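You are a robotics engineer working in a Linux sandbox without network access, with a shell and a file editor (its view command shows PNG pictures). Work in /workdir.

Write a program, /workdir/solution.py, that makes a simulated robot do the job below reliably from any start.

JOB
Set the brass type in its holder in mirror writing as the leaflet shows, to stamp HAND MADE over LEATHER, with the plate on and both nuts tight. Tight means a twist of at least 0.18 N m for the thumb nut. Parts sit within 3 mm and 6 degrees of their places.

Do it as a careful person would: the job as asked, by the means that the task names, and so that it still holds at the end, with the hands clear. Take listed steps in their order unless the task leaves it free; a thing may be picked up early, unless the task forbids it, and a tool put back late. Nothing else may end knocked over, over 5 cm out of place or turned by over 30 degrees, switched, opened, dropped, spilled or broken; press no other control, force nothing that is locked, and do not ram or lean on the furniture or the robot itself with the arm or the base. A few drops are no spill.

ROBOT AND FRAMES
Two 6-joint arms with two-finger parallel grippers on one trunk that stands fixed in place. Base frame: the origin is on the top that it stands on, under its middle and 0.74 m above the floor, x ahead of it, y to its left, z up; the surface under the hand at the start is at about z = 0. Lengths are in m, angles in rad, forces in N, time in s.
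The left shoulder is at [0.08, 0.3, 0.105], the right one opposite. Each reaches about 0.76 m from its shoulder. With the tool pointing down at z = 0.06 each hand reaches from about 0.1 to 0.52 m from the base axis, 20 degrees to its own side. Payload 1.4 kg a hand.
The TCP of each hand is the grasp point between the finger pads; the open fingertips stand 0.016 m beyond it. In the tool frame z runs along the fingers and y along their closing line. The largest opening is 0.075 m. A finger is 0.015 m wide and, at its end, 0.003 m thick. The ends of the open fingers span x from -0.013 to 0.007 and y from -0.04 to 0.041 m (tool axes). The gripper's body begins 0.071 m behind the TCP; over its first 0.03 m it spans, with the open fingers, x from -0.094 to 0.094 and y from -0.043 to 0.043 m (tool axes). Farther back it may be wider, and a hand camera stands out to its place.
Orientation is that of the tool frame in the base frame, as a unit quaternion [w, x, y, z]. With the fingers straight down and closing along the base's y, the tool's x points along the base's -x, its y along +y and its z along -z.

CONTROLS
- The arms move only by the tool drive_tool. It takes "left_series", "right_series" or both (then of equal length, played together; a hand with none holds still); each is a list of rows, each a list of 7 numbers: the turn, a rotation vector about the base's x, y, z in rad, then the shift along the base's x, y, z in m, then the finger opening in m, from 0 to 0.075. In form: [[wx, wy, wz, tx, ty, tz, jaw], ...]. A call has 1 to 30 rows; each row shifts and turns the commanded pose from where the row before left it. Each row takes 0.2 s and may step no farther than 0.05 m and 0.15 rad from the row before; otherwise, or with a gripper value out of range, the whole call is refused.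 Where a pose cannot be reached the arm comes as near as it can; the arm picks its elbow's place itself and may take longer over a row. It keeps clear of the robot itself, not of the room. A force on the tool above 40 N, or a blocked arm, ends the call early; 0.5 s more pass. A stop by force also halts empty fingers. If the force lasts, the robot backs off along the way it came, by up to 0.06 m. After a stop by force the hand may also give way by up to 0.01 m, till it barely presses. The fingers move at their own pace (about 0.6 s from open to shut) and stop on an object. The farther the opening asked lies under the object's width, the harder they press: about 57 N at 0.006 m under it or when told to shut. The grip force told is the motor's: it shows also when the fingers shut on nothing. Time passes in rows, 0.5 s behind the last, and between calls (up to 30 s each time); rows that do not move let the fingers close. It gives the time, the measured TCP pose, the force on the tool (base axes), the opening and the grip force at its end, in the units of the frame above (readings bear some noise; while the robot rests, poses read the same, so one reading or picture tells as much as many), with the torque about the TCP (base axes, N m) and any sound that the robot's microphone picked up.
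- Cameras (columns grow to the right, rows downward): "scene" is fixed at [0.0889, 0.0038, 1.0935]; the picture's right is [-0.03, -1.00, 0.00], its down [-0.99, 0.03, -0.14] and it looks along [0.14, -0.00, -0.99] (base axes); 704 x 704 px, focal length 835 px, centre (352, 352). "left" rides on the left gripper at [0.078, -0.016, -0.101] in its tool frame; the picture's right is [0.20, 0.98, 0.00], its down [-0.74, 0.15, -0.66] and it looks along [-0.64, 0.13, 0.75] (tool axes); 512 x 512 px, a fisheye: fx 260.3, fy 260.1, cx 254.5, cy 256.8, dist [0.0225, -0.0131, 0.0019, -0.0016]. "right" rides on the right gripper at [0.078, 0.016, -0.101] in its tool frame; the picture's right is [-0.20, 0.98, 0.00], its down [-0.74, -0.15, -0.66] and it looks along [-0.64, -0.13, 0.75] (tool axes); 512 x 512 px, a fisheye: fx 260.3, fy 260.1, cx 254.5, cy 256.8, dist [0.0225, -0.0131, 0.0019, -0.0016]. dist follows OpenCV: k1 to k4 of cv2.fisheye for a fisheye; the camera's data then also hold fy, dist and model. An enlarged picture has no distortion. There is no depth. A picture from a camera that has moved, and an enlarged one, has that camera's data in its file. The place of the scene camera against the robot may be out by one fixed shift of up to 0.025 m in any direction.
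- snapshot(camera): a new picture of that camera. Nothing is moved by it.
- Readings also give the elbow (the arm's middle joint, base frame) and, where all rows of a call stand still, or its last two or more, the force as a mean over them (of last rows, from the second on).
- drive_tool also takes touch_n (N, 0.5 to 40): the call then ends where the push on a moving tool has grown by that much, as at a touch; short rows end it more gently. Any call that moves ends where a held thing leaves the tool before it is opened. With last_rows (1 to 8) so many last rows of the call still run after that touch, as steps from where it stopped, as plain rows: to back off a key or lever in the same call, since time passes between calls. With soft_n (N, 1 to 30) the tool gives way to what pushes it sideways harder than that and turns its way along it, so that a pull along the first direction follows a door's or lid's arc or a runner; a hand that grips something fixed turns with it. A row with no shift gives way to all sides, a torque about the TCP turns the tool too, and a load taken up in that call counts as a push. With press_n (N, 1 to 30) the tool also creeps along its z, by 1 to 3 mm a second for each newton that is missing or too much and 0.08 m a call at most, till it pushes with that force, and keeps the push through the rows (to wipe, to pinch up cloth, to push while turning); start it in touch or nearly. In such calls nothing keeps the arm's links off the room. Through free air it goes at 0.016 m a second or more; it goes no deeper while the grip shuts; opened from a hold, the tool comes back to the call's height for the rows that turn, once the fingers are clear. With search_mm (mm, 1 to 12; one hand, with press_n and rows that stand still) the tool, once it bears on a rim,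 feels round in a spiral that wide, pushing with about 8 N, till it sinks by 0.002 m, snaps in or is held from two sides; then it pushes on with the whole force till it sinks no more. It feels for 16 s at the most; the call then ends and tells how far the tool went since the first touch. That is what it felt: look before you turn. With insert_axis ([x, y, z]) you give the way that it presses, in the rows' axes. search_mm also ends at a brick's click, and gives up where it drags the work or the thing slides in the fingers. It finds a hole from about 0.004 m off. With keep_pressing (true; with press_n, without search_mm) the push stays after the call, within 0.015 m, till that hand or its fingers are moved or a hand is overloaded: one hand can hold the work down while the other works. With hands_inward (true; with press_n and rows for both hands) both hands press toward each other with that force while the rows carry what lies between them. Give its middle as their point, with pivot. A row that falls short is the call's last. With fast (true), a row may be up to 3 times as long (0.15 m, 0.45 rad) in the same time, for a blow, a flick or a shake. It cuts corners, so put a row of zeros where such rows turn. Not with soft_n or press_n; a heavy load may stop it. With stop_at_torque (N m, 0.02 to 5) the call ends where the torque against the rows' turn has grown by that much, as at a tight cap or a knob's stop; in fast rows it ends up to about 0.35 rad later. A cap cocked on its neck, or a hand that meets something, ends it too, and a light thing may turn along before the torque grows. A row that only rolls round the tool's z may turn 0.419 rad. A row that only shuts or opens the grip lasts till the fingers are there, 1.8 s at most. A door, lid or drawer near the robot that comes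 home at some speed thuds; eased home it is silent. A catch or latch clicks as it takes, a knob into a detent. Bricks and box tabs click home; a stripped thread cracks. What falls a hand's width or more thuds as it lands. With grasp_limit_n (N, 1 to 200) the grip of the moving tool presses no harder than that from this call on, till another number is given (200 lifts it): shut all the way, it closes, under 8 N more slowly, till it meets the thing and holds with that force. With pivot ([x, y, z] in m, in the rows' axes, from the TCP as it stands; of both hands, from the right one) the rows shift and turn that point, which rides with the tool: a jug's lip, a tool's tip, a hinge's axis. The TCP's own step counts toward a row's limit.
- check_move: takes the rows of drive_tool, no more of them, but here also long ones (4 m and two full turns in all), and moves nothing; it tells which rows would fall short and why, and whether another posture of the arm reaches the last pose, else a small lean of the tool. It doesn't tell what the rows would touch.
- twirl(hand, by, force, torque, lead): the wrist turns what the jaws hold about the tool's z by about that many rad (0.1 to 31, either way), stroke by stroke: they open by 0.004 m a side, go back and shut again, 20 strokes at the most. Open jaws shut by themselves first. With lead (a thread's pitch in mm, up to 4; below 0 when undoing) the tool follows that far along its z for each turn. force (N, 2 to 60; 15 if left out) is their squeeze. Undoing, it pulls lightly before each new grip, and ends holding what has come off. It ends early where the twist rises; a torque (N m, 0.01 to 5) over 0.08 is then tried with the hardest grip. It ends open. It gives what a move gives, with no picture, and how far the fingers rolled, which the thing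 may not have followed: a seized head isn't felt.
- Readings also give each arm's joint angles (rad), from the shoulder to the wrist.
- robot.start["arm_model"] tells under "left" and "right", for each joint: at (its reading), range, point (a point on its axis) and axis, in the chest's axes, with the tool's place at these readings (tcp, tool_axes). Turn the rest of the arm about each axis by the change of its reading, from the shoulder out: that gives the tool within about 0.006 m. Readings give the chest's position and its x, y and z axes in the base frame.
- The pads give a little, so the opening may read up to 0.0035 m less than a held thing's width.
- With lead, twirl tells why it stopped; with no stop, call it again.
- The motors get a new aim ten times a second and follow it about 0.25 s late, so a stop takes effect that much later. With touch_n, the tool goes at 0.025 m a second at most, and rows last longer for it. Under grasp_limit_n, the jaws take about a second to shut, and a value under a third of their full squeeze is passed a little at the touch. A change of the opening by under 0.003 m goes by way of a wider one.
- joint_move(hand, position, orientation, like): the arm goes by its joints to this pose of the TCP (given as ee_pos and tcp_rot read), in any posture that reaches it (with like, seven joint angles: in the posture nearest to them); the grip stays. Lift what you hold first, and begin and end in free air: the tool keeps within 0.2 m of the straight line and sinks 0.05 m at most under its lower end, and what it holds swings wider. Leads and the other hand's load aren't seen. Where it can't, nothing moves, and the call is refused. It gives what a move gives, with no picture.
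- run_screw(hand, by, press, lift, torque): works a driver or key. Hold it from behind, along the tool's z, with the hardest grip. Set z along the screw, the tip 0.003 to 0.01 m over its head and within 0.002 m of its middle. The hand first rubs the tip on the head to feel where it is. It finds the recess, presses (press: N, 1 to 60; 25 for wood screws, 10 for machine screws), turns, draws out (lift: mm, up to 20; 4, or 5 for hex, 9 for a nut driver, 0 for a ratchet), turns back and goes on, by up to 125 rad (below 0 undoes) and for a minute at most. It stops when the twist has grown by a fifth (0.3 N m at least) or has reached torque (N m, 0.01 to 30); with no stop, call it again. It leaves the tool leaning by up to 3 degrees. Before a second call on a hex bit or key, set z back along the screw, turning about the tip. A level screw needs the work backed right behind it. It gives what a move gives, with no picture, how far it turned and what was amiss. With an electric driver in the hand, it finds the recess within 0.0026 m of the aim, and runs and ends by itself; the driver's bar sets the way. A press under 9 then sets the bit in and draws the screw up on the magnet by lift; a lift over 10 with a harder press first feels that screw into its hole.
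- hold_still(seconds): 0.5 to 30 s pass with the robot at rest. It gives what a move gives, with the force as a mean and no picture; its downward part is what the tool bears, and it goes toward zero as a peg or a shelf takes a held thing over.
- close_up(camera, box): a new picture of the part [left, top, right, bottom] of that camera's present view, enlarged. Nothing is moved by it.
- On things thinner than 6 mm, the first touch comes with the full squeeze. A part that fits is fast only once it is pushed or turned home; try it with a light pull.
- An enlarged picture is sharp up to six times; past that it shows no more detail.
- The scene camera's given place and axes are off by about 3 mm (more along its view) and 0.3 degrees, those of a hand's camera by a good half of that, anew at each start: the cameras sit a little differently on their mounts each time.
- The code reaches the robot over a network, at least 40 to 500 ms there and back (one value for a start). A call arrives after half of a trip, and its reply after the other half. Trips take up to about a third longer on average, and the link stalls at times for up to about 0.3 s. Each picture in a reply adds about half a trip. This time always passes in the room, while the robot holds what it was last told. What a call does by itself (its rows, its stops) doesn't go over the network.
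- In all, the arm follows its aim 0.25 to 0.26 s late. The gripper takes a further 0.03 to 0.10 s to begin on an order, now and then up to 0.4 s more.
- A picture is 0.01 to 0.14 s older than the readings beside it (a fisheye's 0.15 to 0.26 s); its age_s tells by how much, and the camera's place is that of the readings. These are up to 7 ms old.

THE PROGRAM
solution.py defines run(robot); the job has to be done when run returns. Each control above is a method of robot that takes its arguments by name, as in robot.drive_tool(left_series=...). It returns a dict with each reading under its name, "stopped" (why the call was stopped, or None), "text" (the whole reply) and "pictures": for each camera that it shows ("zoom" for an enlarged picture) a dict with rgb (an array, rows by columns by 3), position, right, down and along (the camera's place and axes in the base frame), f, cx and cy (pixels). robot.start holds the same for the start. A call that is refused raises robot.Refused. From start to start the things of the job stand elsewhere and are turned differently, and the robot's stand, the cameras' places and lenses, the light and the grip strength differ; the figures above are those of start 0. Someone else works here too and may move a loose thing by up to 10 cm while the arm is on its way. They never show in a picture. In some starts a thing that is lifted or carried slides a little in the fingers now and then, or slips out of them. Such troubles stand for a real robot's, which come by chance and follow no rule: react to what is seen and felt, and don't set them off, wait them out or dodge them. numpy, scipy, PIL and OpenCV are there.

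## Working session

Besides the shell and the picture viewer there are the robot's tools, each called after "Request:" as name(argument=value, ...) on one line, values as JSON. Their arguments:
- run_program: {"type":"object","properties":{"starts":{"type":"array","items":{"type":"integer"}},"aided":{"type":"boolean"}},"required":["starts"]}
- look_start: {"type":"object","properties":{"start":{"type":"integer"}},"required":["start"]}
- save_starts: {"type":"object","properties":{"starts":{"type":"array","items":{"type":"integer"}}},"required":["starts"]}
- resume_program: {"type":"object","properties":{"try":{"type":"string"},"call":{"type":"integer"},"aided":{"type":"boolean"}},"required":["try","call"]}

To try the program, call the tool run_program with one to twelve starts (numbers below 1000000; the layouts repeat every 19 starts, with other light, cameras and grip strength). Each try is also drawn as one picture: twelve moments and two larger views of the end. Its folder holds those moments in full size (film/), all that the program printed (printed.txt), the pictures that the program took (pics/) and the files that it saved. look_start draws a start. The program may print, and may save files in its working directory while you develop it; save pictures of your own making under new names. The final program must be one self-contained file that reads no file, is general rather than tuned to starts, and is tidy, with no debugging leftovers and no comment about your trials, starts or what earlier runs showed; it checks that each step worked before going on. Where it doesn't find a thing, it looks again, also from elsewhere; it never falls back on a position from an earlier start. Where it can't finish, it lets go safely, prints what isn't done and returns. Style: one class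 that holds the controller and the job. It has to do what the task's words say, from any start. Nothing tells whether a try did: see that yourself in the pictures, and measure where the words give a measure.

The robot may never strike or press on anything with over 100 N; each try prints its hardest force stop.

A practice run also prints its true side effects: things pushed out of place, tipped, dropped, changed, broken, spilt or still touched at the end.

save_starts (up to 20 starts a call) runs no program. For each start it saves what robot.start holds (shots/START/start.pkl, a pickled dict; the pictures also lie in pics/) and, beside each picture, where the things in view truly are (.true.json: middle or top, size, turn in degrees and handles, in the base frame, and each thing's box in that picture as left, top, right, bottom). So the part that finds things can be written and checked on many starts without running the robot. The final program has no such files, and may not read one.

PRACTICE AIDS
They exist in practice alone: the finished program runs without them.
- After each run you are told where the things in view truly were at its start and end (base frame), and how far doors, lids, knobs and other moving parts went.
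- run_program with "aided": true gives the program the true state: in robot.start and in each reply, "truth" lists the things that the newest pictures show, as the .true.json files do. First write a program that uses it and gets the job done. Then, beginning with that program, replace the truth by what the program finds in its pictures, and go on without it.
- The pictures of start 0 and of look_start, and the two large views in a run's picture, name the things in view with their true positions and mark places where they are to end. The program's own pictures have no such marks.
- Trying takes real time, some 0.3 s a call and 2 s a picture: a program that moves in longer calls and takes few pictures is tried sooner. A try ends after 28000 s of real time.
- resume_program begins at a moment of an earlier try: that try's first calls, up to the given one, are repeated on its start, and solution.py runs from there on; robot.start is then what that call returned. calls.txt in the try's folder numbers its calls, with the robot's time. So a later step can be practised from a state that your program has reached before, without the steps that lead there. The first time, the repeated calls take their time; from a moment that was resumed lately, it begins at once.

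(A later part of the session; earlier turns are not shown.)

```bash
cd /workdir && cat src/head.py src/a_geom.py src/b_parts.py src/c_vision.py
```

```text
import itertools
import math
from types import SimpleNamespace as Record

import cv2
import numpy as np
from scipy.linalg import block_diag
from scipy.optimize import linprog
from scipy.spatial import ConvexHull
from scipy.spatial.transform import Rotation


# ---------------------------------------------------------------- frames and solids

UP = np.array([0.0, 0.0, 1.0])
DOWN = np.diag([-1.0, 1.0, -1.0])       # the tool with its fingers straight down


def changed(record, **fields):
    return Record(**{**vars(record), **fields})


def turn(vector):
    return cv2.Rodrigues(np.asarray(vector, float))[0]


def turn_of(R):
    return Rotation.from_matrix(R).as_rotvec()


def rx(a):
    c, s = math.cos(a), math.sin(a)
    return np.array([[1, 0, 0], [0, c, -s], [0, s, c]])


def ry(a):
    c, s = math.cos(a), math.sin(a)
    return np.array([[c, 0, s], [0, 1, 0], [-s, 0, c]])


def rz(a):
    c, s = math.cos(a), math.sin(a)
    return np.array([[c, -s, 0], [s, c, 0], [0, 0, 1]])


def pose(R=np.eye(3), p=(0, 0, 0)):
    T = np.eye(4)
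    T[:3, :3], T[:3, 3] = R, p
    return T


def shift(x=0.0, y=0.0, z=0.0):
    return pose(p=(x, y, z))


def inv(T):
    return pose(T[:3, :3].T, -T[:3, :3].T @ T[:3, 3])


def apply(T, points):
    return np.asarray(points) @ T[:3, :3].T + T[:3, 3]


def twist(x):
    """The pose for a small shift and turn, six numbers."""
    return pose(turn(x[3:]), x[:3])


def twist_of(T):
    return np.r_[T[:3, 3], turn_of(T[:3, :3])]


def adjoint(T):
    """Carries a twist given in the frame T out into the frame that T is given in."""
    R, A = T[:3, :3], np.zeros((6, 6))
    A[:3, :3] = A[3:, 3:] = R
    A[:3, 3:] = np.cross(T[:3, 3], R.T).T
    return A


def spread(metres, degrees):
    """The covariance of a twist from its standard deviations."""
    return np.diag(np.r_[np.broadcast_to(metres, 3), np.radians(np.broadcast_to(degrees, 3))] ** 2)


def unit(v):
    return v / (np.linalg.norm(v, axis=-1, keepdims=True) + 1e-12)


def apart(A, B):
    return float(np.linalg.norm(A[:3, 3] - B[:3, 3]))


def angle(a, b):
    return math.acos(np.clip(np.dot(a, b), -1, 1))


def swing(a, b):
    """The least turn that takes the direction a to b."""
    return turn(unit(np.cross(a, b)) * angle(a, b))


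def hull(corners):
    """A convex solid, as the rows (normal, offset) of its faces."""
    return np.unique(ConvexHull(np.asarray(corners, float)).equations.round(7), axis=0)


def box_corners(x, y, z):
    return np.array(list(itertools.product(x, y, z)), float)


def box(x, y, z):
    return np.c_[np.r_[-np.eye(3), np.eye(3)], [x[0], y[0], z[0], -x[1], -y[1], -z[1]]]


def ring(radius, n=24, centre=(0, 0)):
    a = np.arange(n) * 2 * np.pi / n
    return np.c_[radius * np.cos(a), radius * np.sin(a)] + centre


def rectangle(half, centre=(0, 0)):
    return np.array([(-1, -1), (1, -1), (1, 1), (-1, 1)]) * half + centre


def at_height(outline, z):
    return np.c_[outline, np.full(len(outline), z)]


def cylinder(radius, z, centre=(0, 0)):
    return hull(np.vstack([at_height(ring(radius * 1.04, 8, centre), h) for h in z]))


def placed(T, solids, grow=0.0):
    """The solids, given in the frame T, in the outer frame."""
    back = inv(T)
    return [s @ back - [0, 0, 0, grow] for s in solids]


def distance(solids, points):
    """How far each point is from the nearest solid (below zero inside one)."""
    least = np.full(np.shape(points)[:-1], np.inf)
    for s in solids:
        least = np.minimum(least, (points @ s[:, :3].T + s[:, 3]).max(-1))
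    return least


def stacked(solids):
    """Many solids in one array, for gaps."""
    faces = max(map(len, solids))
    return np.array([np.resize(s, (faces, 4)) for s in solids], np.float32).transpose(1, 0, 2).copy()


def gaps(stack, points):
    """Like distance, for a stack of solids."""
    return (stack @ np.c_[points, np.ones(len(points))].T.astype(np.float32)).max(0).min(0)


def hidden(solids, points, eye):
    """Which points have one of the solids between them and the eye."""
    out = np.zeros(len(points), bool)
    for s in solids:
        a = points @ s[:, :3].T + s[:, 3]
        b = s[:, :3] @ eye + s[:, 3] - a
        t = -a / np.where(abs(b) < 1e-12, 1e-12, b)
        out |= np.where(b < 0, t, 0).max(1) < np.where(b >= 0, t, 1).min(1)
    return out


def loop(outline, z):
    return at_height(np.r_[outline, outline[:1]], z)


def sides(half, z, centre=(0, 0)):
    """The four sides of a rectangle, without its corners."""
    corners = loop(rectangle(half, centre), z)
    return [np.array([a, b]) + unit(np.array([b - a, a - b])) * 0.0008 for a, b in zip(corners, corners[1:])]


def edge_points(lines, step):
    """Points along the lines, with their directions and the number of the line that each is on."""
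    points, along, owner = [], [], []
    for k, line in enumerate(lines):
        steps = np.diff(line, axis=0)
        ends = np.cumsum(np.linalg.norm(steps, axis=1))
        n = max(1, round(ends[-1] / step))
        s = (np.arange(n) + 0.5) / n * ends[-1]
        i = np.searchsorted(ends, s)
        along.append(unit(steps[i]))
        points.append(line[i + 1] - along[-1] * (ends[i] - s)[:, None])
        owner.append(np.full(n, k))
    return np.vstack(points), np.vstack(along), np.concatenate(owner)


def model(solids, step, sharp, blocks=(), radius=0.0, rods=(), sunk=(), openings=()):
    """The edges of a part.

    Blocks have edges rounded by the radius, rods (an axis and a radius) show their two
    outlines, and sunk edges show only through one of the openings at z = 0.
    """
    rounded, middles = [], []
    for corners in (box_corners(*block) for block in blocks):
        for a, b in itertools.combinations(corners, 2):
            if (a != b).sum() == 1:
                rounded.append(np.array([a, b]) + unit(np.array([b - a, a - b])) * 0.001)
                middles.append(corners.mean(0))
    axes, radii = [axis for axis, _ in rods for _ in "+-"], [s * r for _, r in rods for s in (1, -1)]
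    points, along, owner = edge_points([*rounded, *axes, *sharp, *sunk], step)
    kind = np.searchsorted(np.cumsum([len(rounded), len(axes), len(sharp)]), owner, "right")
    bulge, k = np.zeros_like(points), kind == 0
    bulge[k] = radius * unit(np.sign(points[k] - np.reshape(middles, (-1, 3))[owner[k]]) * (along[k] == 0))
    aside = np.zeros((len(points), 1))
    aside[kind == 1, 0] = np.array(radii)[owner[kind == 1] - len(rounded)]
    shafts = [hull(np.r_[at_height(o, -1.0), at_height(o, 1.0)]) for o in openings]
    nearest = np.argmin([distance([s], points) for s in shafts], axis=0) if shafts else 0
    return Record(points=points - (math.sqrt(2) - 1) * bulge, along=along, bulge=bulge, aside=aside, solids=solids,
                  cores=placed(np.eye(4), solids, -0.0004), shafts=shafts, shaft_of=np.where(kind == 3, nearest, -1))


def with_edges(shape, lines, step, solids):
    """The shape with more sharp edges, and with more solids that hide some of them."""
    more = model(solids, step, lines) if lines else None
    names = ("points", "along", "bulge", "aside", "shaft_of") if more else ()
    return changed(shape, cores=shape.cores + placed(np.eye(4), solids, -0.0004),
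                   **{name: np.concatenate([getattr(shape, name), getattr(more, name)]) for name in names})
# ---------------------------------------------------------------- the parts

# The raised letters as seen from above, as outlines in tenths of a millimetre.
GLYPHS = {
    "A": ["-9 62 9 62 62 -62 36 -62 22 -28 -22 -28 -36 -62 -62 -62", "0 20 11 -5 -11 -5"],
    "B": ["44 62 0 62 -19 57 -30 45 -34 29 -30 15 -21 4 -36 -5 -44 -25 -39 -44 -24 -58 -5 -62 44 -62",
          "20 39 3 39 -7 33 -7 21 3 13 20 13", "20 -10 -5 -10 -16 -18 -16 -31 -5 -38 20 -38"],
    "D": ["57 62 8 62 -20 56 -40 41 -52 21 -56 0 -52 -21 -40 -41 -20 -56 8 -62 57 -62",
          "33 39 5 39 -15 32 -27 16 -31 0 -27 -16 -15 -32 5 -39 33 -39"],
    "E": ["38 62 -38 62 -38 39 14 39 14 12 -35 12 -35 -11 14 -11 14 -39 -38 -39 -38 -62 38 -62"],
    "F": ["35 62 -35 62 -35 39 10 39 10 14 -35 14 -35 -9 10 -9 10 -62 35 -62"],
    "H": ["53 62 28 62 28 12 -28 12 -28 62 -53 62 -53 -62 -28 -62 -28 -11 28 -11 28 -62 53 -62"],
    "K": ["56 62 31 62 31 16 -11 62 -43 62 10 5 -56 -62 -19 -62 31 -8 31 -62 56 -62"],
    "L": ["38 62 13 62 13 -39 -38 -39 -38 -62 38 -62"],
    "M": ["60 62 35 62 0 18 -35 62 -60 62 -60 -62 -35 -62 -35 24 0 -19 35 24 35 -62 60 -62"],
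    "N": ["57 62 36 62 -32 -20 -32 62 -57 62 -57 -62 -36 -62 32 20 32 -62 57 -62"],
    "R": ["49 62 10 62 -11 57 -23 43 -26 26 -21 8 -10 -3 -25 -21 -50 -62 -21 -62 0 -28 12 -15 24 -12 24 -62 49 -62",
          "24 39 8 38 -1 31 -1 20 8 12 24 11"],
    "T": ["53 62 -53 62 -53 39 -12 39 -12 -62 12 -62 12 39 53 39"],
    "*": ["0 63 -46 0 0 -63 46 0"]}
OUTLINES = {letter: [np.array(o.split(), float).reshape(-1, 2) * 0.98e-4 for o in outlines]
            for letter, outlines in GLYPHS.items()}

# A piece of type: the origin is in its middle, z points to its face and y to the letter's head.
PIECE_BOTTOM, PIECE_SHOULDER, PIECE_FACE = -0.0125, 0.0116, 0.0132
PIECE_BLOCKS = [((-0.00785, 0.00785), (-0.00985, 0.00985), (PIECE_BOTTOM, -0.004)),
                ((-0.00793, 0.00793), (-0.00793, 0.00793), (-0.004, PIECE_SHOULDER))]
PIECE_CORNERS = np.vstack([box_corners(*block) for block in PIECE_BLOCKS])
PIECES = {letter: model([box(*block) for block in PIECE_BLOCKS], 0.001,
                        sides((0.0072, 0.0072), PIECE_SHOULDER) + [loop(o, PIECE_FACE) for o in outlines],
                        PIECE_BLOCKS, 0.00062)
          for letter, outlines in {**OUTLINES, None: []}.items()}

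# The holder: the origin is in the middle of its top, x runs along it and y toward the row with the gap.
ROWS = {0.017: "HAND MADE"[::-1], -0.017: "*LEATHER*"[::-1]}
POCKETS = {(0.019 * (k - 4), y): letter for y, row in ROWS.items() for k, letter in enumerate(row) if letter != " "}
POCKET_HALF, POCKET_DEPTH = (0.0085, 0.0105), 0.008
STUDS, STUD_HEIGHT = [(-0.122, 0.0), (0.122, 0.0)], 0.013
HOLDER_HALF, HOLDER_THICKNESS = (0.14, 0.033), 0.017
HOLDER = model([box((-0.14, 0.14), (-0.033, 0.033), (-HOLDER_THICKNESS, 0))]
               + [cylinder(0.003, (0, STUD_HEIGHT - 0.001), c) for c in STUDS], 0.003,
               sides(HOLDER_HALF, 0) + sides(HOLDER_HALF, -HOLDER_THICKNESS)
               + [side for c in POCKETS for side in sides(POCKET_HALF, 0, c)]
               + [loop(ring(0.002, centre=c), STUD_HEIGHT) for c in STUDS],
               rods=[(at_height([c, c], (0.001, 0.011)), 0.003) for c in STUDS],
               sunk=[side for c in POCKETS for side in sides(POCKET_HALF, -POCKET_DEPTH, c)],
               openings=[rectangle(POCKET_HALF, c) for c in POCKETS])

MIDDLE_POCKET = model([], 0.001, sides(POCKET_HALF, 0, (0, -0.017))[::2])      # the row opposite has its gap here

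# The plate: the origin is in the middle of its top.
PLATE_HALF, PLATE_THICKNESS, WINDOW_HALF = (0.138, 0.0292), 0.004, (0.0855, 0.00915)
PLATE_BARS = [rectangle((0.138, 0.00785))] + [r for s in (1, -1) for r in (rectangle((0.02625, 0.0292), (s * 0.11175, 0)),
                                                                           rectangle((0.138, 0.0015), (0, s * 0.0277)))]
PLATE_OUTLINES = [rectangle(PLATE_HALF)] + [rectangle(WINDOW_HALF, (0, y)) for y in ROWS] \
    + [ring(0.0038, centre=c) for c in STUDS]
PLATE = model([hull(np.r_[at_height(bar, 0), at_height(bar, -PLATE_THICKNESS)]) for bar in PLATE_BARS], 0.003,
              [loop(o, z) for o in PLATE_OUTLINES for z in (0, -PLATE_THICKNESS)])

# A thumb nut: the origin is in its middle.
NUT_RADIUS, NUT_HALF = 0.0122, 0.005
NUT_CORNERS = np.vstack([at_height(ring(r), s * z) for r, z in ((NUT_RADIUS, 0.0042), (0.0115, NUT_HALF))
                         for s in (1, -1)])
NUT = model([hull(NUT_CORNERS)], 0.0012,
            [loop(ring(r, 48), s * z) for r, z in ((NUT_RADIUS, 0.0042), (0.0115, NUT_HALF), (0.0034, NUT_HALF))
             for s in (1, -1)], rods=[(at_height([(0, 0)] * 2, (-0.004, 0.004)), NUT_RADIUS)])

# The slab that the work lies on: the origin is in the middle of its top, x runs along it.
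SLAB_HALF, SLAB_TOP = (0.349, 0.1243), 0.012
SLAB = model([box((-0.35, 0.35), (-0.125, 0.125), (-SLAB_TOP, 0))], 0.008, sides(SLAB_HALF, 0))
BARS = [box((x - 0.004, x + 0.004), (0.035, 0.115), (0, 0.011)) for x in (-0.1, 0.1)]     # the plate starts on these

# The leaflet's board: the origin is in the middle of its foot, x runs along the foot and y points behind it.
LEAFLET_LEAN = pose(rx(np.radians(-28)))
LEAFLET_CORNERS = apply(LEAFLET_LEAN, box_corners((-0.21, 0.21), (0.001,), (0, 0.305)))
LEAFLET = model([hull(np.r_[LEAFLET_CORNERS, box_corners((-0.21, 0.21), (0.29,), (0,))])], 0.008,
                [apply(LEAFLET_LEAN @ pose(rx(np.pi / 2)), side)
                 for half, middle in (((0.21, 0.1525), 0.1525), ((0.19, 0.044), 0.076), ((0.19, 0.045), 0.207))
                 for side in sides(half, 0, (0, middle))])

# The ways in which the small parts can lie at rest.
PIECE_RESTS = [np.eye(3), ry(np.pi / 2), rx(np.radians(97)), rx(np.pi)]
NUT_RESTS = [np.eye(3), rx(np.pi / 2)]
# ---------------------------------------------------------------- fitting models to pictures

def view_of(picture):
    """A picture with its camera; the camera's pose is the one that was read until it is corrected."""
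    u, _, vt = np.linalg.svd(np.c_[picture["right"], picture["down"], picture["along"]])
    rgb, read = np.asarray(picture["rgb"]), pose(u @ vt, picture["position"])
    return Record(rgb=rgb, smooth=cv2.GaussianBlur(rgb.astype(np.float32), (0, 0), 0.7), size=np.array(rgb.shape[1::-1]),
                  read=read, pose=read, blockers=[], dist=picture.get("dist"),
                  focal=np.array([picture["f"], picture.get("fy", picture["f"])]),
                  centre=np.array([picture["cx"], picture["cy"]]) - 0.5)


def pixels(view, points):
    points = (points - view.pose[:3, 3]) @ view.pose[:3, :3]
    xy, z = points[..., :2], points[..., 2:]
    if view.dist is None:
        return view.centre + view.focal * xy / np.maximum(z, 1e-3)
    r = np.linalg.norm(xy, axis=-1, keepdims=True) + 1e-12
    t = np.arctan2(r, z)
    return view.centre + view.focal * xy / r * t * np.polyval([*view.dist[::-1], 1], np.minimum(t, 1.3) ** 2)


def in_view(view, uv, border=4):
    return ((uv > border) & (uv < view.size - border)).all(-1)


def in_sight(view, points, border=4):
    return in_view(view, pixels(view, points), border) & ~hidden(view.blockers, points, view.pose[:3, 3])


def pixel_size(view, point):
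    """The width of a pixel at this point, in metres."""
    return (point - view.pose[:3, 3]) @ view.pose[:3, 2] / view.focal[0]


def along_ray(view, point, z):
    """Where the ray through the point has the height z."""
    eye = view.pose[:3, 3]
    return eye + (point - eye) * (z - eye[2]) / (point[2] - eye[2])


def in_frame(view, T):
    """The view with the world moved by T."""
    return changed(view, pose=T @ view.pose, blockers=placed(T, view.blockers))


def sample(image, uv):
    uv = uv.astype(np.float32)
    return cv2.remap(image, uv[..., 0], uv[..., 1], cv2.INTER_LINEAR, borderMode=cv2.BORDER_REPLICATE)


def flatten(view, plane, low, high, cell):
    """The picture laid out on a plane's x (columns) and y (rows), and which cells it shows."""
    x, y = np.meshgrid(np.arange(low[0], high[0], cell), np.arange(low[1], high[1], cell))
    uv = pixels(view, apply(plane, np.dstack([x, y, 0 * x])))
    blur = 0.4 * cell / max(pixel_size(view, apply(plane, [x.mean(), y.mean(), 0])), cell / 20)
    image = cv2.GaussianBlur(view.smooth, (0, 0), blur) if blur > 0.6 else view.smooth
    return sample(image, uv), in_view(view, uv, 1)


def seen_edges(view, shape, T):
    """The model's edge points in sight, their directions, and how exactly each can be placed."""
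    eye, bulge = apply(inv(T), view.pose[:3, 3]), shape.bulge
    across = unit(np.cross(shape.along, eye - shape.points))
    outward = (across * unit(bulge)).sum(1, keepdims=True)
    outline = abs(outward) > 0.7        # a rounded edge is exact only as part of the outline
    radius = np.linalg.norm(bulge, axis=1, keepdims=True)
    points = shape.points + outline * (radius * np.sign(outward) * across - bulge) + shape.aside * across
    seen = ~hidden(shape.cores, points, eye) & (abs((unit(eye - points) * shape.along).sum(1)) < 0.97)
    for k, shaft in enumerate(shape.shafts):
        sunk = shape.shaft_of == k
        p = points[sunk]
        seen[sunk] = distance([shaft], p + (eye - p) * p[:, 2:] / (p[:, 2:] - eye[2])) < -0.0003
    seen[seen] = in_sight(view, apply(T, points[seen]))
    return points[seen], shape.along[seen], np.where(outline | (radius == 0), 1.0, 0.1)[seen, 0]


def edge_maps(image, shown):
    """For eight directions, how clearly an edge runs that way at each cell (0 to 1)."""
    root = np.sqrt(image + 10)
    gx, gy = (cv2.Sobel(root, cv2.CV_32F, *d) / 4 for d in ((1, 0), (0, 1)))
    xx, xy, yy = (gx * gx).sum(2), (gx * gy).sum(2), (gy * gy).sum(2)
    shown = cv2.erode(shown.astype(np.uint8), np.ones((3, 3)))
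    maps = []
    for a in np.arange(8) * np.pi / 8:
        lead = np.maximum(math.cos(2 * a) * (yy - xx) - 2 * math.sin(2 * a) * xy, 0)
        maps.append(cv2.GaussianBlur(shown * (lead / (xx + yy + 0.12)) ** 2, (0, 0), 0.8))
    return np.array(maps, np.float32)


def search(view, shape, poses, reach, cell, keep=4, most=120, alone=0.0):
    """Slides each pose by up to reach, level with the first; gives the best few as (score, pose).

    With alone, a place scores by how much better it fits than those that far from it.
    """
    level, eye = shift(z=poses[0][2, 3]), view.pose[:3, 3]

    def drop(p):
        return (p + (eye - p) * (p[:, 2:] - level[2, 3]) / np.minimum(p[:, 2:] - eye[2], -0.01))[:, :2]

    drawn = []
    for T in poses:
        points, along, _ = seen_edges(view, shape, T)
        if len(points) >= 12:
            pick = np.linspace(0, len(points) - 1, min(most, len(points))).astype(int)
            p = drop(apply(T, points[pick]))
            d = drop(apply(T, points[pick] + 1e-4 * along[pick])) - p
            drawn.append((T, p, np.round(np.arctan2(d[:, 1], d[:, 0]) * 8 / np.pi).astype(int) % 8))
    if not drawn:
        return []
    n = int(reach / cell)
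    spots = np.vstack([p for _, p, _ in drawn])
    low, high = spots.min(0) - n * cell, spots.max(0) + (n + 2) * cell
    if (high - low).max() > 1500 * cell:
        return []
    maps, found = edge_maps(*flatten(view, level, low, high, cell)), []
    for T, p, directions in drawn:
        scores = np.zeros((2 * n + 1, 2 * n + 1), np.float32)
        for direction, (i, j) in zip(directions, np.round((p - low) / cell).astype(int)):
            scores += maps[direction, j - n:j + n + 1, i - n:i + n + 1]
        stretch = (eye[2] - T[2, 3]) / (eye[2] - level[2, 3]) * cell
        if alone:
            m = round(alone / cell)
            wide = np.pad(cv2.dilate(scores, np.ones((3, 3))), m, "edge")
            scores -= np.max([wide[j:j + 2 * n + 1, i:i + 2 * n + 1]
                              for i, j in np.round(ring(m, 24, (m, m))).astype(int)], axis=0)
        _, score, _, (i, j) = cv2.minMaxLoc(scores)
        found.append((score / len(p), shift((i - n) * stretch, (j - n) * stretch) @ T))
    best, some = [], shape.points[::9]
    for score, T in sorted(found, key=lambda f: -f[0]):
        if len(best) < keep and all(abs(apply(T, some) - apply(B, some)).max() > 5 * cell for _, B in best):
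            best.append((score, T))
    return best


def measure_edges(view, T, points, along, exact, width):
    """For each point: how far off the nearest edge lies (m), how clear and exact it is, and how a twist moves it."""
    if not len(points):
        return np.zeros(0), np.zeros(0), np.zeros(0), np.zeros((0, 6))
    uv = pixels(view, apply(T, points))
    slope = np.stack([pixels(view, apply(T, points + 1e-6 * e)) - uv for e in np.eye(3)], 2) * 1e6
    tangent = unit(np.einsum("nij,nj->ni", slope, along))
    normal = tangent[:, ::-1] * [-1, 1]
    pull = np.einsum("ni,nij->nj", normal, slope)
    size = pixel_size(view, apply(T, points.mean(0)))
    sigma = max(width / size, 1.0)
    step = max(0.5, sigma / 5)
    s = np.arange(-14, 15) * step
    line = uv[:, None] + s[:, None] * normal[:, None]
    profile = sum(sample(view.smooth, line + k * step * tangent[:, None]) for k in (-3, -1, 1, 3)) / 4
    rise = np.linalg.norm(profile[:, 2:] - profile[:, :-2], axis=2)
    strength = rise[:, 1:-1] / np.sqrt(profile[:, 2:-2].max(2) + 10)
    peak = (rise[:, 1:-1] >= rise[:, :-2]) & (rise[:, 1:-1] > rise[:, 2:])
    clear = peak * strength ** 2 / (strength ** 2 + 0.5 ** 2)
    k, n = (clear * np.exp(-0.5 * (s[2:-2] / sigma) ** 2)).argmax(1), np.arange(len(uv))
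    a, b, c = rise[n, k], rise[n, k + 1], rise[n, k + 2]
    offset = s[k + 2] + step * np.clip(0.5 * (a - c) / np.minimum(a - 2 * b + c, -1e-6), -1, 1)
    return offset * size, clear[n, k], exact, np.c_[pull, np.cross(points, pull)] * size


def refine(views, shape, T, prior, width, expected=None):
    """Draws the model on to the edges in the views, from up to about width away.

    prior is the covariance of the pose round expected. Gives the pose, its covariance
    and the share of the model's edges that were found.
    """
    expected = T if expected is None else expected
    fine = max(0.00018, min(pixel_size(v, T[:3, 3]) for v in views))
    widths, stiffness = np.geomspace(max(width, fine), fine, 5), np.linalg.inv(prior)
    for w in [widths[0], *widths, fine]:
        offset, clear, exact, J = map(np.concatenate,
                                      zip(*(measure_edges(v, T, *seen_edges(v, shape, T), w) for v in views)))
        if len(offset) < 12:
            return Record(pose=T, cov=prior, share=0.0, count=0)
        x, away = np.zeros(6), twist_of(inv(T) @ expected)
        for _ in range(4):
            trust = clear * (exact if w < 0.0005 else 1) / (1 + ((offset - J @ x) / (0.7 * w)) ** 2) ** 2 / w ** 2
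            information = J.T @ (J * trust[:, None]) + stiffness
            x = np.linalg.solve(information, J.T @ (trust * offset) + stiffness @ away)
        T = T @ twist(x)
    found = (abs(offset - J @ x) < 1.2 * fine + 0.0003 * (1 - exact)) * np.minimum(clear / 0.3, 1)
    return Record(pose=T, cov=np.linalg.inv(information), share=float(found.mean()), count=len(offset))


def best_of(fits):
    return max(fits, key=lambda fit: fit.share, default=Record(share=0.0))


def upright_spread(T, metres, degrees):
    """A covariance given along the world's axes, for a part with the pose T."""
    A = adjoint(pose(T[:3, :3].T))
    return A @ spread(metres, degrees) @ A.T
```

```bash
cd /workdir && cat src/d_arm.py src/e_find.py src/f_hand.py
```

```text
# ---------------------------------------------------------------- the arms
# Joint angles are zero with the upper arm upright, the forearm level and the fingers down.

SIDE = {"left": 1, "right": -1}
LINKS = np.array([(0.06, 0.3, 0.064), (0.02, 0, 0.041), (0, 0, 0.264), (0.245, 0, 0.06), (0, 0, -0.074), (0, 0, 0)])
JOINT_TURNS = (rz, ry, ry, ry, rx, rz)
WRIST_TO_TCP = np.array([-0.0441, 0, -0.1663])
LOWEST = np.array([-2.58, -1.536, -1.536, -3.107, -1.536, -2.059])
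HIGHEST = np.array([2.58, 2.059, 1.483, -0.035, 1.536, 2.059])
# How far the true arm may be from its readings: joint zeros, sag, its base, its camera's mount.
JOINT_ERROR, SAG, BASE_ERROR, MOUNT_ERROR = slice(0, 6), slice(6, 9), slice(9, 15), slice(15, 21)
ERROR_SPREAD = np.r_[[0.035] * 6, [0.02] * 3, [0.018] * 3, [0.02] * 3, [0.0015] * 3, [0.004] * 3]


def joint_frames(side, q):
    """The places of the six joints, and the tool's pose."""
    R, p, places = np.eye(3), np.zeros(3), []
    for link, joint_turn, a in zip(LINKS * [1, side, 1], JOINT_TURNS, q):
        p = p + R @ link
        R = R @ joint_turn(a)
        places.append(p)
    return np.array(places), pose(R @ DOWN, p + R @ WRIST_TO_TCP)


def joint_angles(side, T):
    """The joint angles for a pose of the tool; beyond its reach, those of the stretched arm."""
    M = T[:3, :3] @ DOWN
    x, y, z = T[:3, 3] - M @ WRIST_TO_TCP - (0.06, 0.3 * side, 0.105)
    heading = math.atan2(y, x)
    N = rz(-heading) @ M
    pitch = math.atan2(N[0, 2], N[2, 2])
    r, z = math.hypot(x, y) - 0.02 + 0.074 * math.sin(pitch), z + 0.074 * math.cos(pitch)
    upper, fore = 0.264, math.hypot(0.245, 0.06)
    bend = math.acos(min(1, max(-1, (r * r + z * z - upper ** 2 - fore ** 2) / (2 * upper * fore))))
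    shoulder = math.atan2(r, z) - math.atan2(fore * math.sin(bend), upper + fore * math.cos(bend))
    elbow = bend - math.atan2(0.245, 0.06)
    return np.array([heading, shoulder, elbow, pitch - shoulder - elbow, math.asin(-N[1, 2]),
                     math.atan2(N[1, 0], N[1, 1])])


def joint_error(q, error):
    """How far the joints truly are from their readings q."""
    pitch = q[1] + q[2] + q[3]
    hand = -0.15 * math.sin(pitch)
    forearm = 0.245 * math.cos(q[1] + q[2]) + 0.06 * math.sin(q[1] + q[2]) + hand
    levers = np.array([0.264 * math.sin(q[1]) + forearm - 0.35, forearm - 0.2, hand])
    return error[JOINT_ERROR] + np.r_[0, error[SAG] * levers, 0, 0]


def true_tool(arm, q, error=None):
    error = arm.error if error is None else error
    return twist(error[BASE_ERROR]) @ joint_frames(arm.side, q + joint_error(q, error))[1]


def true_camera(arm, q, error=None):
    error = arm.error if error is None else error
    return true_tool(arm, q, error) @ arm.mount @ twist(error[MOUNT_ERROR])


def readings_for(arm, T):
    """The joint readings at which the tool truly has the pose T."""
    q = joint_angles(arm.side, arm.from_world @ T)
    return q - joint_error(q, arm.error)


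def leeway(q):
    """How far the arm is from its nearest limit, in rad."""
    return min((q - LOWEST).min(), (HIGHEST - q).min(), q[2] + 1.0)


def slopes(function, x):
    """A function's value and its derivatives."""
    value = function(x)
    return value, np.transpose([function(x + 1e-6 * e) - value for e in np.eye(len(x))]) * 1e6


def sighting_error(arm, q, mark, seen, x):
    """The twist between a landmark as seen and as the arm's and the landmark's errors x have it."""
    return twist_of(inv(seen) @ inv(true_camera(arm, q, x[:-6])) @ mark.pose @ twist(x[-6:]))


def solve_arm(arm, marks, sightings):
    """Sets the arm's errors from sightings of landmarks; gives them with the landmarks' and their covariance."""
    n = len(ERROR_SPREAD)
    prior = block_diag(np.diag(ERROR_SPREAD ** -2.0), *[np.linalg.inv(m.cov) for m in marks])
    x = np.r_[arm.error, np.zeros(6 * len(marks))]
    for _ in range(4):
        information, pull = prior.copy(), -prior @ x
        for q, k, fit in sightings:
            slots = np.r_[:n, n + 6 * k:n + 6 * k + 6]
            error, J = slopes(lambda y: sighting_error(arm, q, marks[k], fit.pose, y), x[slots])
            A = adjoint(inv(fit.pose) @ inv(arm.mount))
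            weight = np.linalg.inv(4 * fit.cov + A @ spread(0.0004, 0.15) @ A.T)
            information[np.ix_(slots, slots)] += J.T @ weight @ J
            pull[slots] -= J.T @ weight @ error
        x += np.linalg.solve(information, pull)
    arm.error, arm.from_world = x[:n], inv(twist(x[BASE_ERROR]))
    return x, np.linalg.inv(information)
# ---------------------------------------------------------------- finding the parts

AT_REST = ((0.003, 0.003, 0.001), (0.8, 0.8, 6))     # the doubt (m, degrees) about a part on a known floor
FROM_HAND = ((0.004, 0.004, 0.002), (1, 1, 6))


def resting(corners, R, xy, floor):
    """The pose of a part with the turn R that stands on the floor."""
    return pose(R, (*xy[:2], floor - (corners @ R[2]).min()))


def headings(R, span, step):
    return [rz(a) @ R for a in np.radians(np.arange(0, span, step))]


def levelled(T):
    """The nearest pose with its z straight up."""
    return pose(swing(T[:3, 2], UP) @ T[:3, :3], T[:3, 3])


def beyond(T, half, points):
    """How far the points lie outside a rectangle round the pose T (below zero inside it)."""
    return (abs(apply(inv(T), points)[..., :2]) - half).max(-1)


def glyph_images(cell=0.0004, half=0.0068):
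    n, images = round(2 * half / cell), {}
    for letter, outlines in OUTLINES.items():
        image = np.zeros((8 * n, 8 * n), np.float32)
        cv2.fillPoly(image, [np.round((o + half) / cell * 8).astype(np.int32) for o in outlines], 1.0)
        images[letter] = cv2.GaussianBlur(cv2.resize(image, (n, n), interpolation=cv2.INTER_AREA), (0, 0), 0.8)
    return images


GLYPH_IMAGES = glyph_images()


def read_letter(view, T):
    """The letters that a piece's face may bear, as (likeness, letter, pose), the likeliest first."""
    found = []
    for quarter in range(4):
        turned = T @ pose(rz(quarter * np.pi / 2))
        face, _ = flatten(view, turned @ shift(z=PIECE_FACE), (-0.0078, -0.0078), (0.0079, 0.0079), 0.0004)
        found += [(float(cv2.matchTemplate(face[..., 0] + face[..., 1], glyph, cv2.TM_CCOEFF_NORMED).max()),
                   letter, turned) for letter, glyph in GLYPH_IMAGES.items()]
    return sorted(found, key=lambda f: -f[0])


def brassiness(image):
    """How much each colour is like brass, or like brass that glares (0 to 1)."""
    red, green, blue = np.moveaxis(image, -1, 0)
    yellow = np.clip(((red - blue) / (red + green + blue + 40) - 0.02) / 0.05, 0, 1) * (green > 0.6 * red)
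    return np.maximum(yellow, np.clip((np.minimum(red, green) - 200) / 25, 0, 1))


def colours(view, points):
    return sample(view.smooth, pixels(view, points)[None])[0]


def brass_spots(view, low, high):
    """The middles of the piece-sized patches of brass between two corners of the table."""
    level, cell = shift(z=0.02), 0.002
    image, shown = flatten(view, level, low, high, cell)
    points = at_height(np.argwhere(shown)[:, ::-1] * cell + low, 0.02)
    shown[shown] = in_sight(view, points)
    brass = brassiness(image) * shown
    near, around = cv2.GaussianBlur(brass, (0, 0), 3), cv2.blur(brass, (41, 41))
    j, i = np.nonzero((near == cv2.dilate(near, np.ones((7, 7)))) & (near > 0.2) & (around < 0.45))
    return at_height(np.c_[i, j] * cell + low, 0.02)[np.argsort(-near[j, i])]


def brass_match(view, T):
    """How much of a piece's outline is filled with brass, and how much of the strip round it."""
    eye = view.pose[:3, 3]
    inside = apply(T, box_corners(*[np.linspace(-h, h, 5) for h in (0.0065, 0.0065, 0.0105)]))
    around = apply(T, box_corners(*[np.linspace(-h, h, 7) for h in (0.0105, 0.0115, 0.015)]))
    around = around[~hidden(placed(T, PIECES[None].solids, 0.001), 2 * around - eye, eye)]
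    shown = [points[in_sight(view, points)] for points in (inside, around)]
    return [float(brassiness(colours(view, points)).mean()) if len(points) else 0.0 for points in shown]


def fit_piece(view, T, prior, width):
    """Fits a piece near the pose T, with its letter if that can be read; its score tells how well."""
    fit = refine([view], PIECES[None], T, upright_spread(T, *prior), width)
    fit.letter, bonus = None, 0.0
    if fit.pose[:3, 2] @ unit(view.pose[:3, 3] - T[:3, 3]) > 0.35 and fit.share > 0.4:
        likeness, letter, _ = (guesses := read_letter(view, fit.pose))[0]
        bonus = 0.2 if likeness > 0.72 else -0.15
        if bonus > 0:
            fit = best_of(refine([view], PIECES[letter], B, upright_spread(B, *prior), width / 2)
                          for other, same, B in guesses[:4] if same == letter and other > likeness - 0.05)
            fit.letter = letter
    inside, outside = brass_match(view, fit.pose)
    fit.score = fit.share * min(1, inside / 0.3) * min(1, fit.count / 80) + bonus + 0.3 * (inside - 1) - 0.6 * outside
    return fit


def fit_nut(view, T, prior, width):
    """Fits a nut near the pose T; its score tells how well, and how free of colour its upper half is."""
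    fit = refine([view], NUT, T, upright_spread(T, *prior), width)
    upper = apply(fit.pose, at_height(ring(0.008), 0)) + 0.003 * UP
    colour = np.median(colours(view, upper), axis=0)
    tint = float(np.ptp(colour) / (colour.sum() + 40))
    fit.letter, fit.score = None, fit.share * min(1, fit.count / 80) - 4 * max(0, tint - 0.09)
    return fit


def floor_under(slab, points):
    return np.where(beyond(slab, SLAB_HALF, points) < 0, SLAB_TOP, 0.0)


def floors_at(view, slab, spot, margin):
    """The heights on which a small part that shows at this spot may rest."""
    return [floor for floor, way in ((0.0, -1), (SLAB_TOP, 1))
            if way * beyond(slab, SLAB_HALF, along_ray(view, spot, floor + 0.01)) < margin]


def part_at(view, kind, spot, floors, reach, prior):
    """The piece or nut at rest that shows near this spot."""
    cell = max(min(pixel_size(view, spot), 0.0007), 0.0004, reach / 40)
    best = Record(score=-1.0)
    for turns in kind.turns:
        for floor in floors:
            poses = [resting(kind.corners, R, along_ray(view, spot, floor + 0.01), floor) for R in turns]
            for _, T in search(view, kind.shape, poses, reach, cell, 2, 80):
                best = max(best, kind.fit(view, T, prior, 2 * cell), key=lambda fit: fit.score)
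        if best.score > 0.85 and best.letter:
            break
    return best


def nut_spots(view, low, high):
    """The places between two corners of the table where something shows a nut's outline, as (score, place)."""
    found, bare = [], changed(view, blockers=[])
    counts = np.ceil((high - low) / 0.09).astype(int)
    for middle in at_height((np.argwhere(np.ones(counts)) + 0.5) / counts * (high - low) + low, 0.012):
        for turns in NUT_KIND.turns:
            poses = [pose(R, middle) for R in turns]
            found += search(bare, NUT, poses, 0.05, max(0.0007, pixel_size(view, middle)), 2, 70, alone=0.011)
    return [(score, T[:3, 3]) for score, T in found if score > 0.1 and in_sight(view, T[None, :3, 3] + 0.005 * UP)[0]]


def small_parts(views, slab):
    """The pieces and the likely nuts that the views show, each between its corners low and high."""
    parts = []

    def add(view, kind, spot, reach, least):
        eye = view.pose[:3, 3]
        if not hidden([s for p in parts for s in placed(p.pose, p.kind.shape.solids, 0.003)], 2 * spot[None] - eye, eye)[0]:
            fit = part_at(view, kind, spot, floors_at(view, slab, spot, 0.006), reach, AT_REST)
            if fit.score > least and all(apart(fit.pose, p.pose) > 0.015 for p in parts):
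                parts.append(Record(kind=kind, pose=fit.pose, letter=fit.letter, score=fit.score, view=view))

    for view in views:
        for spot in brass_spots(view, view.low, view.high):
            add(view, PIECE_KIND, spot, 0.014, 0.55)
    spots = [(score, spot, view) for view in views for score, spot in nut_spots(view, view.low, view.high)]
    for score, spot, view in sorted(spots, key=lambda s: -s[0])[:40]:
        add(view, NUT_KIND, spot, 0.005, 0.68)
    return parts


def find_slab(view):
    """The slab, as high or low as it seems to the camera."""
    poses = [pose(rz(np.radians(a)), (0.33, 0, SLAB_TOP + dz)) for dz in (0, -0.015, 0.015) for a in range(-110, -69)]
    return best_of(refine([view], SLAB, T, spread(0.015, (0.1, 0.1, 2)), 0.006)
                   for _, T in search(view, SLAB, poses, 0.25, 0.004))


def find_leaflet(view, slab):
    poses = [slab @ pose(rz(np.radians(a)), (0, 0.18, -SLAB_TOP)) for a in range(-15, 16)]
    return best_of(refine([view], LEAFLET, T, spread((0.02, 0.02, 0.001), (0.5, 0.2, 2)), 0.005)
                   for _, T in search(view, LEAFLET, poses, 0.15, 0.004))


def bedded(view, slab, T):
    """The holder that shows at T, as it comes to rest on the slab, the mat or both."""
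    bottom = box_corners(np.linspace(-0.14, 0.14, 57), np.linspace(-0.033, 0.033, 9), (0,))
    for _ in range(2):
        T = levelled(T)
        points = apply(T, bottom)
        plane = linprog([0, 0, 1], -at_height((points - T[:3, 3])[:, :2], 1), -floor_under(slab, points),
                        bounds=(None, None)).x
        T = pose(swing(UP, unit(np.r_[-plane[:2], 1])) @ T[:3, :3], along_ray(view, T[:3, 3], plane[2] + HOLDER_THICKNESS))
    return T


def find_long_part(view, tiles, shape, slab, height, span):
    """The fits of the holder or the plate, level or tilted."""
    fits = []
    poses = [pose(R, (*slab[:2, 3], height)) for R in headings(np.eye(3), 180, 1.5)]
    for _, T in search(view, shape, poses, 0.36, 0.003, 5):
        coarse = refine([view], shape, T, spread((0.01, 0.01, 0.008), (3, 4, 2)), 0.004)
        near = [tile for tile in tiles if in_view(tile, pixels(tile, apply(coarse.pose, shape.points))).mean() > 0.15]
        for R in headings(np.eye(3), span, 180) if near and coarse.share > 0.3 else ():
            B = coarse.pose @ pose(R)
            fits.append(refine(near, shape, B, spread((0.01, 0.01, 0.005), (3, 4, 2)), 0.0015))
            fits[-1].views = near
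    return fits


def find_near(view, shape, T, metres, degrees, tries):
    """A large part that is about that far from the pose T."""
    guesses = np.r_[np.zeros((1, 4)), np.random.default_rng(0).normal(size=(tries, 4))]
    poses = [shift(z=metres * g[0]) @ T @ pose(turn(np.radians(degrees) * g[1:])) for g in guesses]
    cell = max(pixel_size(view, T[:3, 3]), metres / 8)
    return best_of(refine([view], shape, B, spread(metres, degrees), 2.5 * cell, T)
                   for _, B in search(view, shape, poses, 3 * metres, cell, 2 + tries // 40))


def blueness(view, T):
    """How blue the plate's middle bar is, if it has the pose T."""
    red, green, blue = colours(view, apply(T, box_corners(np.linspace(-0.1, 0.1, 15), (0,), (0,)))).T
    return float(np.median((blue - red) / (red + green + blue + 40)))


def fit_plate(view, T, prior, width):
    fit = refine([view], PLATE, T, upright_spread(T, *prior), width)
    fit.letter, fit.score = None, fit.share
    return fit
# ---------------------------------------------------------------- the hand and its grips

WIDE_OPEN, FINGERTIP = 0.075, 0.0158
PAD = np.array([0.0, 0.0, 0.0115])      # the middle of what the fingertips pinch, in the tool's frame
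FRICTION = np.array([0.002, 0.003, 0.002, 0.003, 0.003, 0.003])     # how far each joint trails its command
HOVER = 0.045                           # from how high the hand looks at a part and comes down on it
GAP = 0.011                             # how much wider than a part the fingers open
PITCHES = np.radians([-25, -13, 0, 7, 14, 21, 29, 37, 44])         # above zero the camera's side is lowered

# One finger, shut; the rest of the hand as balls (x, y, z, radius).
FINGER = np.array([(x, y, FINGERTIP - h) for h in (0, 0.005, 0.01, 0.016, 0.024, 0.033, 0.044, 0.056)
                   for x in np.linspace(-0.005 - 0.9 * h, 0.007, 3 + int(h / 0.008))
                   for y in (0, np.interp(h, (0, 0.028, 0.065), (0.0023, 0.007, 0.022)))])
FINGER_SOLID = hull(FINGER)
PALM = np.array([(x, y, -0.066, 0.017) for x in np.linspace(-0.095, 0, 5) for y in (-0.032, 0, 0.032)]
                + [(0.08, y, -0.105, 0.03) for y in (-0.008, 0.008)] + [(0.04, 0, -0.1, 0.025)]
                + [(-0.044, 0, z, 0.04) for z in (-0.11, -0.14, -0.17)])
FLOOR = np.array([[0.0, 0.0, 1.0, 0.0]])
POLE = [cylinder(0.05, (0, 0.048)), cylinder(0.036, (0, 0.11)), box((-0.35, 0.022), (-0.025, 0.025), (0.1, 0.8))]
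ARM_BASES = [cylinder(0.05, (0, 0.145), (0.06, y)) for y in (0.3, -0.3)]


def finger_solids(tool, opening):
    return [(FINGER_SOLID * [1, s, 1, 1]) @ inv(tool @ shift(y=s * opening / 2)) for s in (1, -1)]


def arm_balls(arm, q, opening):
    """The hand and forearm in the world, as middles and radii."""
    places, tool = joint_frames(arm.side, q + joint_error(q, arm.error))
    finger = FINGER + [0, opening / 2, 0]
    points = np.r_[apply(tool, np.r_[finger, finger * [1, -1, 1], PALM[:, :3]]), np.linspace(places[2], places[3], 6)]
    return apply(inv(arm.from_world), points), np.r_[np.zeros(2 * len(finger)), PALM[:, 3], [0.045] * 6]


def arm_solids(arm):
    """The links of an arm where it stands."""
    places, tool = joint_frames(arm.side, arm.q)
    cube = box_corners(*[(-0.04, 0.04)] * 3)
    links = [hull(np.r_[a + cube, b + cube]) for a, b in zip(places[1:4], places[2:5])]
    return links + placed(tool, [box((-0.11, 0.11), (-0.06, 0.06), (-0.2, 0.02))])


def grips_on(kind, R):
    """The tool's poses, in the part's frame, for taking a part that rests with the turn R."""
    grips, up = [], R[2]
    lowest = (kind.corners @ up).min() + kind.floor_gap
    for axis, width, pinch, doubt in kind.holds:
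        for y, pitch in itertools.product((axis, -axis), PITCHES) if abs(axis @ up) < 0.3 else ():
            z = -unit(up - y * (y @ up))
            tool = np.c_[np.cross(y, z), y, z] @ ry(-pitch)
            T = pose(tool, pinch - tool @ PAD)
            tip = apply(T, box_corners((-0.005, 0.007), (-width / 2, width / 2), (FINGERTIP,)))
            T[:3, 3] -= z * max(0, lowest - (tip @ up).min())
            grips.append(Record(pose=T, width=width, cost=doubt + 0.5 * (pitch - kind.best_pitch) ** 2))
    return grips


def setting_down(kind, stage, grip):
    """The part's pose for letting go at a stage, tipped as far as the hand's lean requires; or None."""
    tool = stage.pose[:3, :3] @ grip[:3, :3]
    if abs(tool[2, 1]) > 0.25:
        return None
    pitch = math.atan2(-tool[2, 0], -tool[2, 2])
    tip = pitch - np.clip(pitch, np.radians(-20), np.radians(40))
    if abs(tip) > (kind.tip if stage.rest == 0 else 0.1):
        return None
    return resting(kind.corners, turn(tool[:, 1] * tip) @ stage.pose[:3, :3], stage.pose[:3, 3], stage.floor)


def kind_of(name, shape, corners, fit, rests, spans, holds, **more):
    """A kind of part. Each hold is a closing line, the width along it, the point to pinch and a cost."""
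    low, high = corners.min(0), corners.max(0)
    kind = Record(name=name, shape=shape, corners=corners, fit=fit, rests=rests, box=box(*zip(low, high)),
                  turns=[headings(R, span, 10) for R, span in zip(rests, spans)],
                  cloud=box_corners(*[np.linspace(a, b, 2 + int((b - a) / 0.014)) for a, b in zip(low, high)]),
                  holds=[(np.array(axis, float), width, np.array(pinch), cost) for axis, width, pinch, cost in holds],
                  **more)
    kind.grips = [grips_on(kind, R) for R in rests]
    return kind


# Heights over a part's seat: at entry it first meets the holder, at inside it is surely in, at release it is let go.
# From a lean of up to tip it falls on to its base. The hand seats it at one of the pitches between leans.
PIECE_KIND = kind_of("piece", PIECES[None], PIECE_CORNERS, fit_piece, PIECE_RESTS, (180, 360, 360, 180),
                     [((0, 1, 0), 0.0159, (0, 0, 0.0065), 0), ((1, 0, 0), 0.0159, (0, 0, 0.0055), 0.1),
                      ((0, 0, 1), 0.0257, (0, 0, 0), 0.3)],
                     floor_gap=0.0025, best_pitch=0.2, tip=0.38, leans=(-0.3, 0.56),
                     entry=POCKET_DEPTH, inside=0.0058, release=0.003)
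NUT_KIND = kind_of("nut", NUT, NUT_CORNERS, fit_nut, NUT_RESTS, (10, 180),
                   [((*xy, 0), 2 * NUT_RADIUS, (0, 0, 0), 0) for xy in ring(1, 8)[:4]]
                   + [((0, 0, 1), 2 * NUT_HALF, (0, 0, 0), 0.3)],
                   floor_gap=0.003, best_pitch=0.0, tip=0.8, leans=(-0.08, 0.08),
                   entry=0.0085, inside=0.0095, release=0.006)
PLATE_KIND = kind_of("plate", PLATE, box_corners((-0.138, 0.138), (-0.0292, 0.0292), (-PLATE_THICKNESS, 0)),
                     fit_plate, [np.eye(3)], (180,),
                     [((0, 1, 0), 2 * PLATE_HALF[1], (x, 0, -0.002), 8 * abs(x)) for x in (0, -0.03, 0.03)],
                     floor_gap=-0.002, best_pitch=0.05, tip=0.05, leans=(-0.45, 0.56),
                     entry=0.0175, inside=0.0095, release=0.004)

# The seats on the holder.
PLATE_SEAT = shift(z=PLATE_THICKNESS + 0.0005)
NUT_SEATS = {stud: shift(*stud, PLATE_SEAT[2, 3] + NUT_HALF) for stud in STUDS}
PIECE_SEATS = {pocket: shift(*pocket, -POCKET_DEPTH - PIECE_BOTTOM) for pocket in POCKETS}
HALF_TURN = pose(rz(np.pi))
SAME_HALF_TURNED = ("H", "N", "*")
PIECES_IN_ALL = len(POCKETS) + 3        # the leaflet says that three are left over
```

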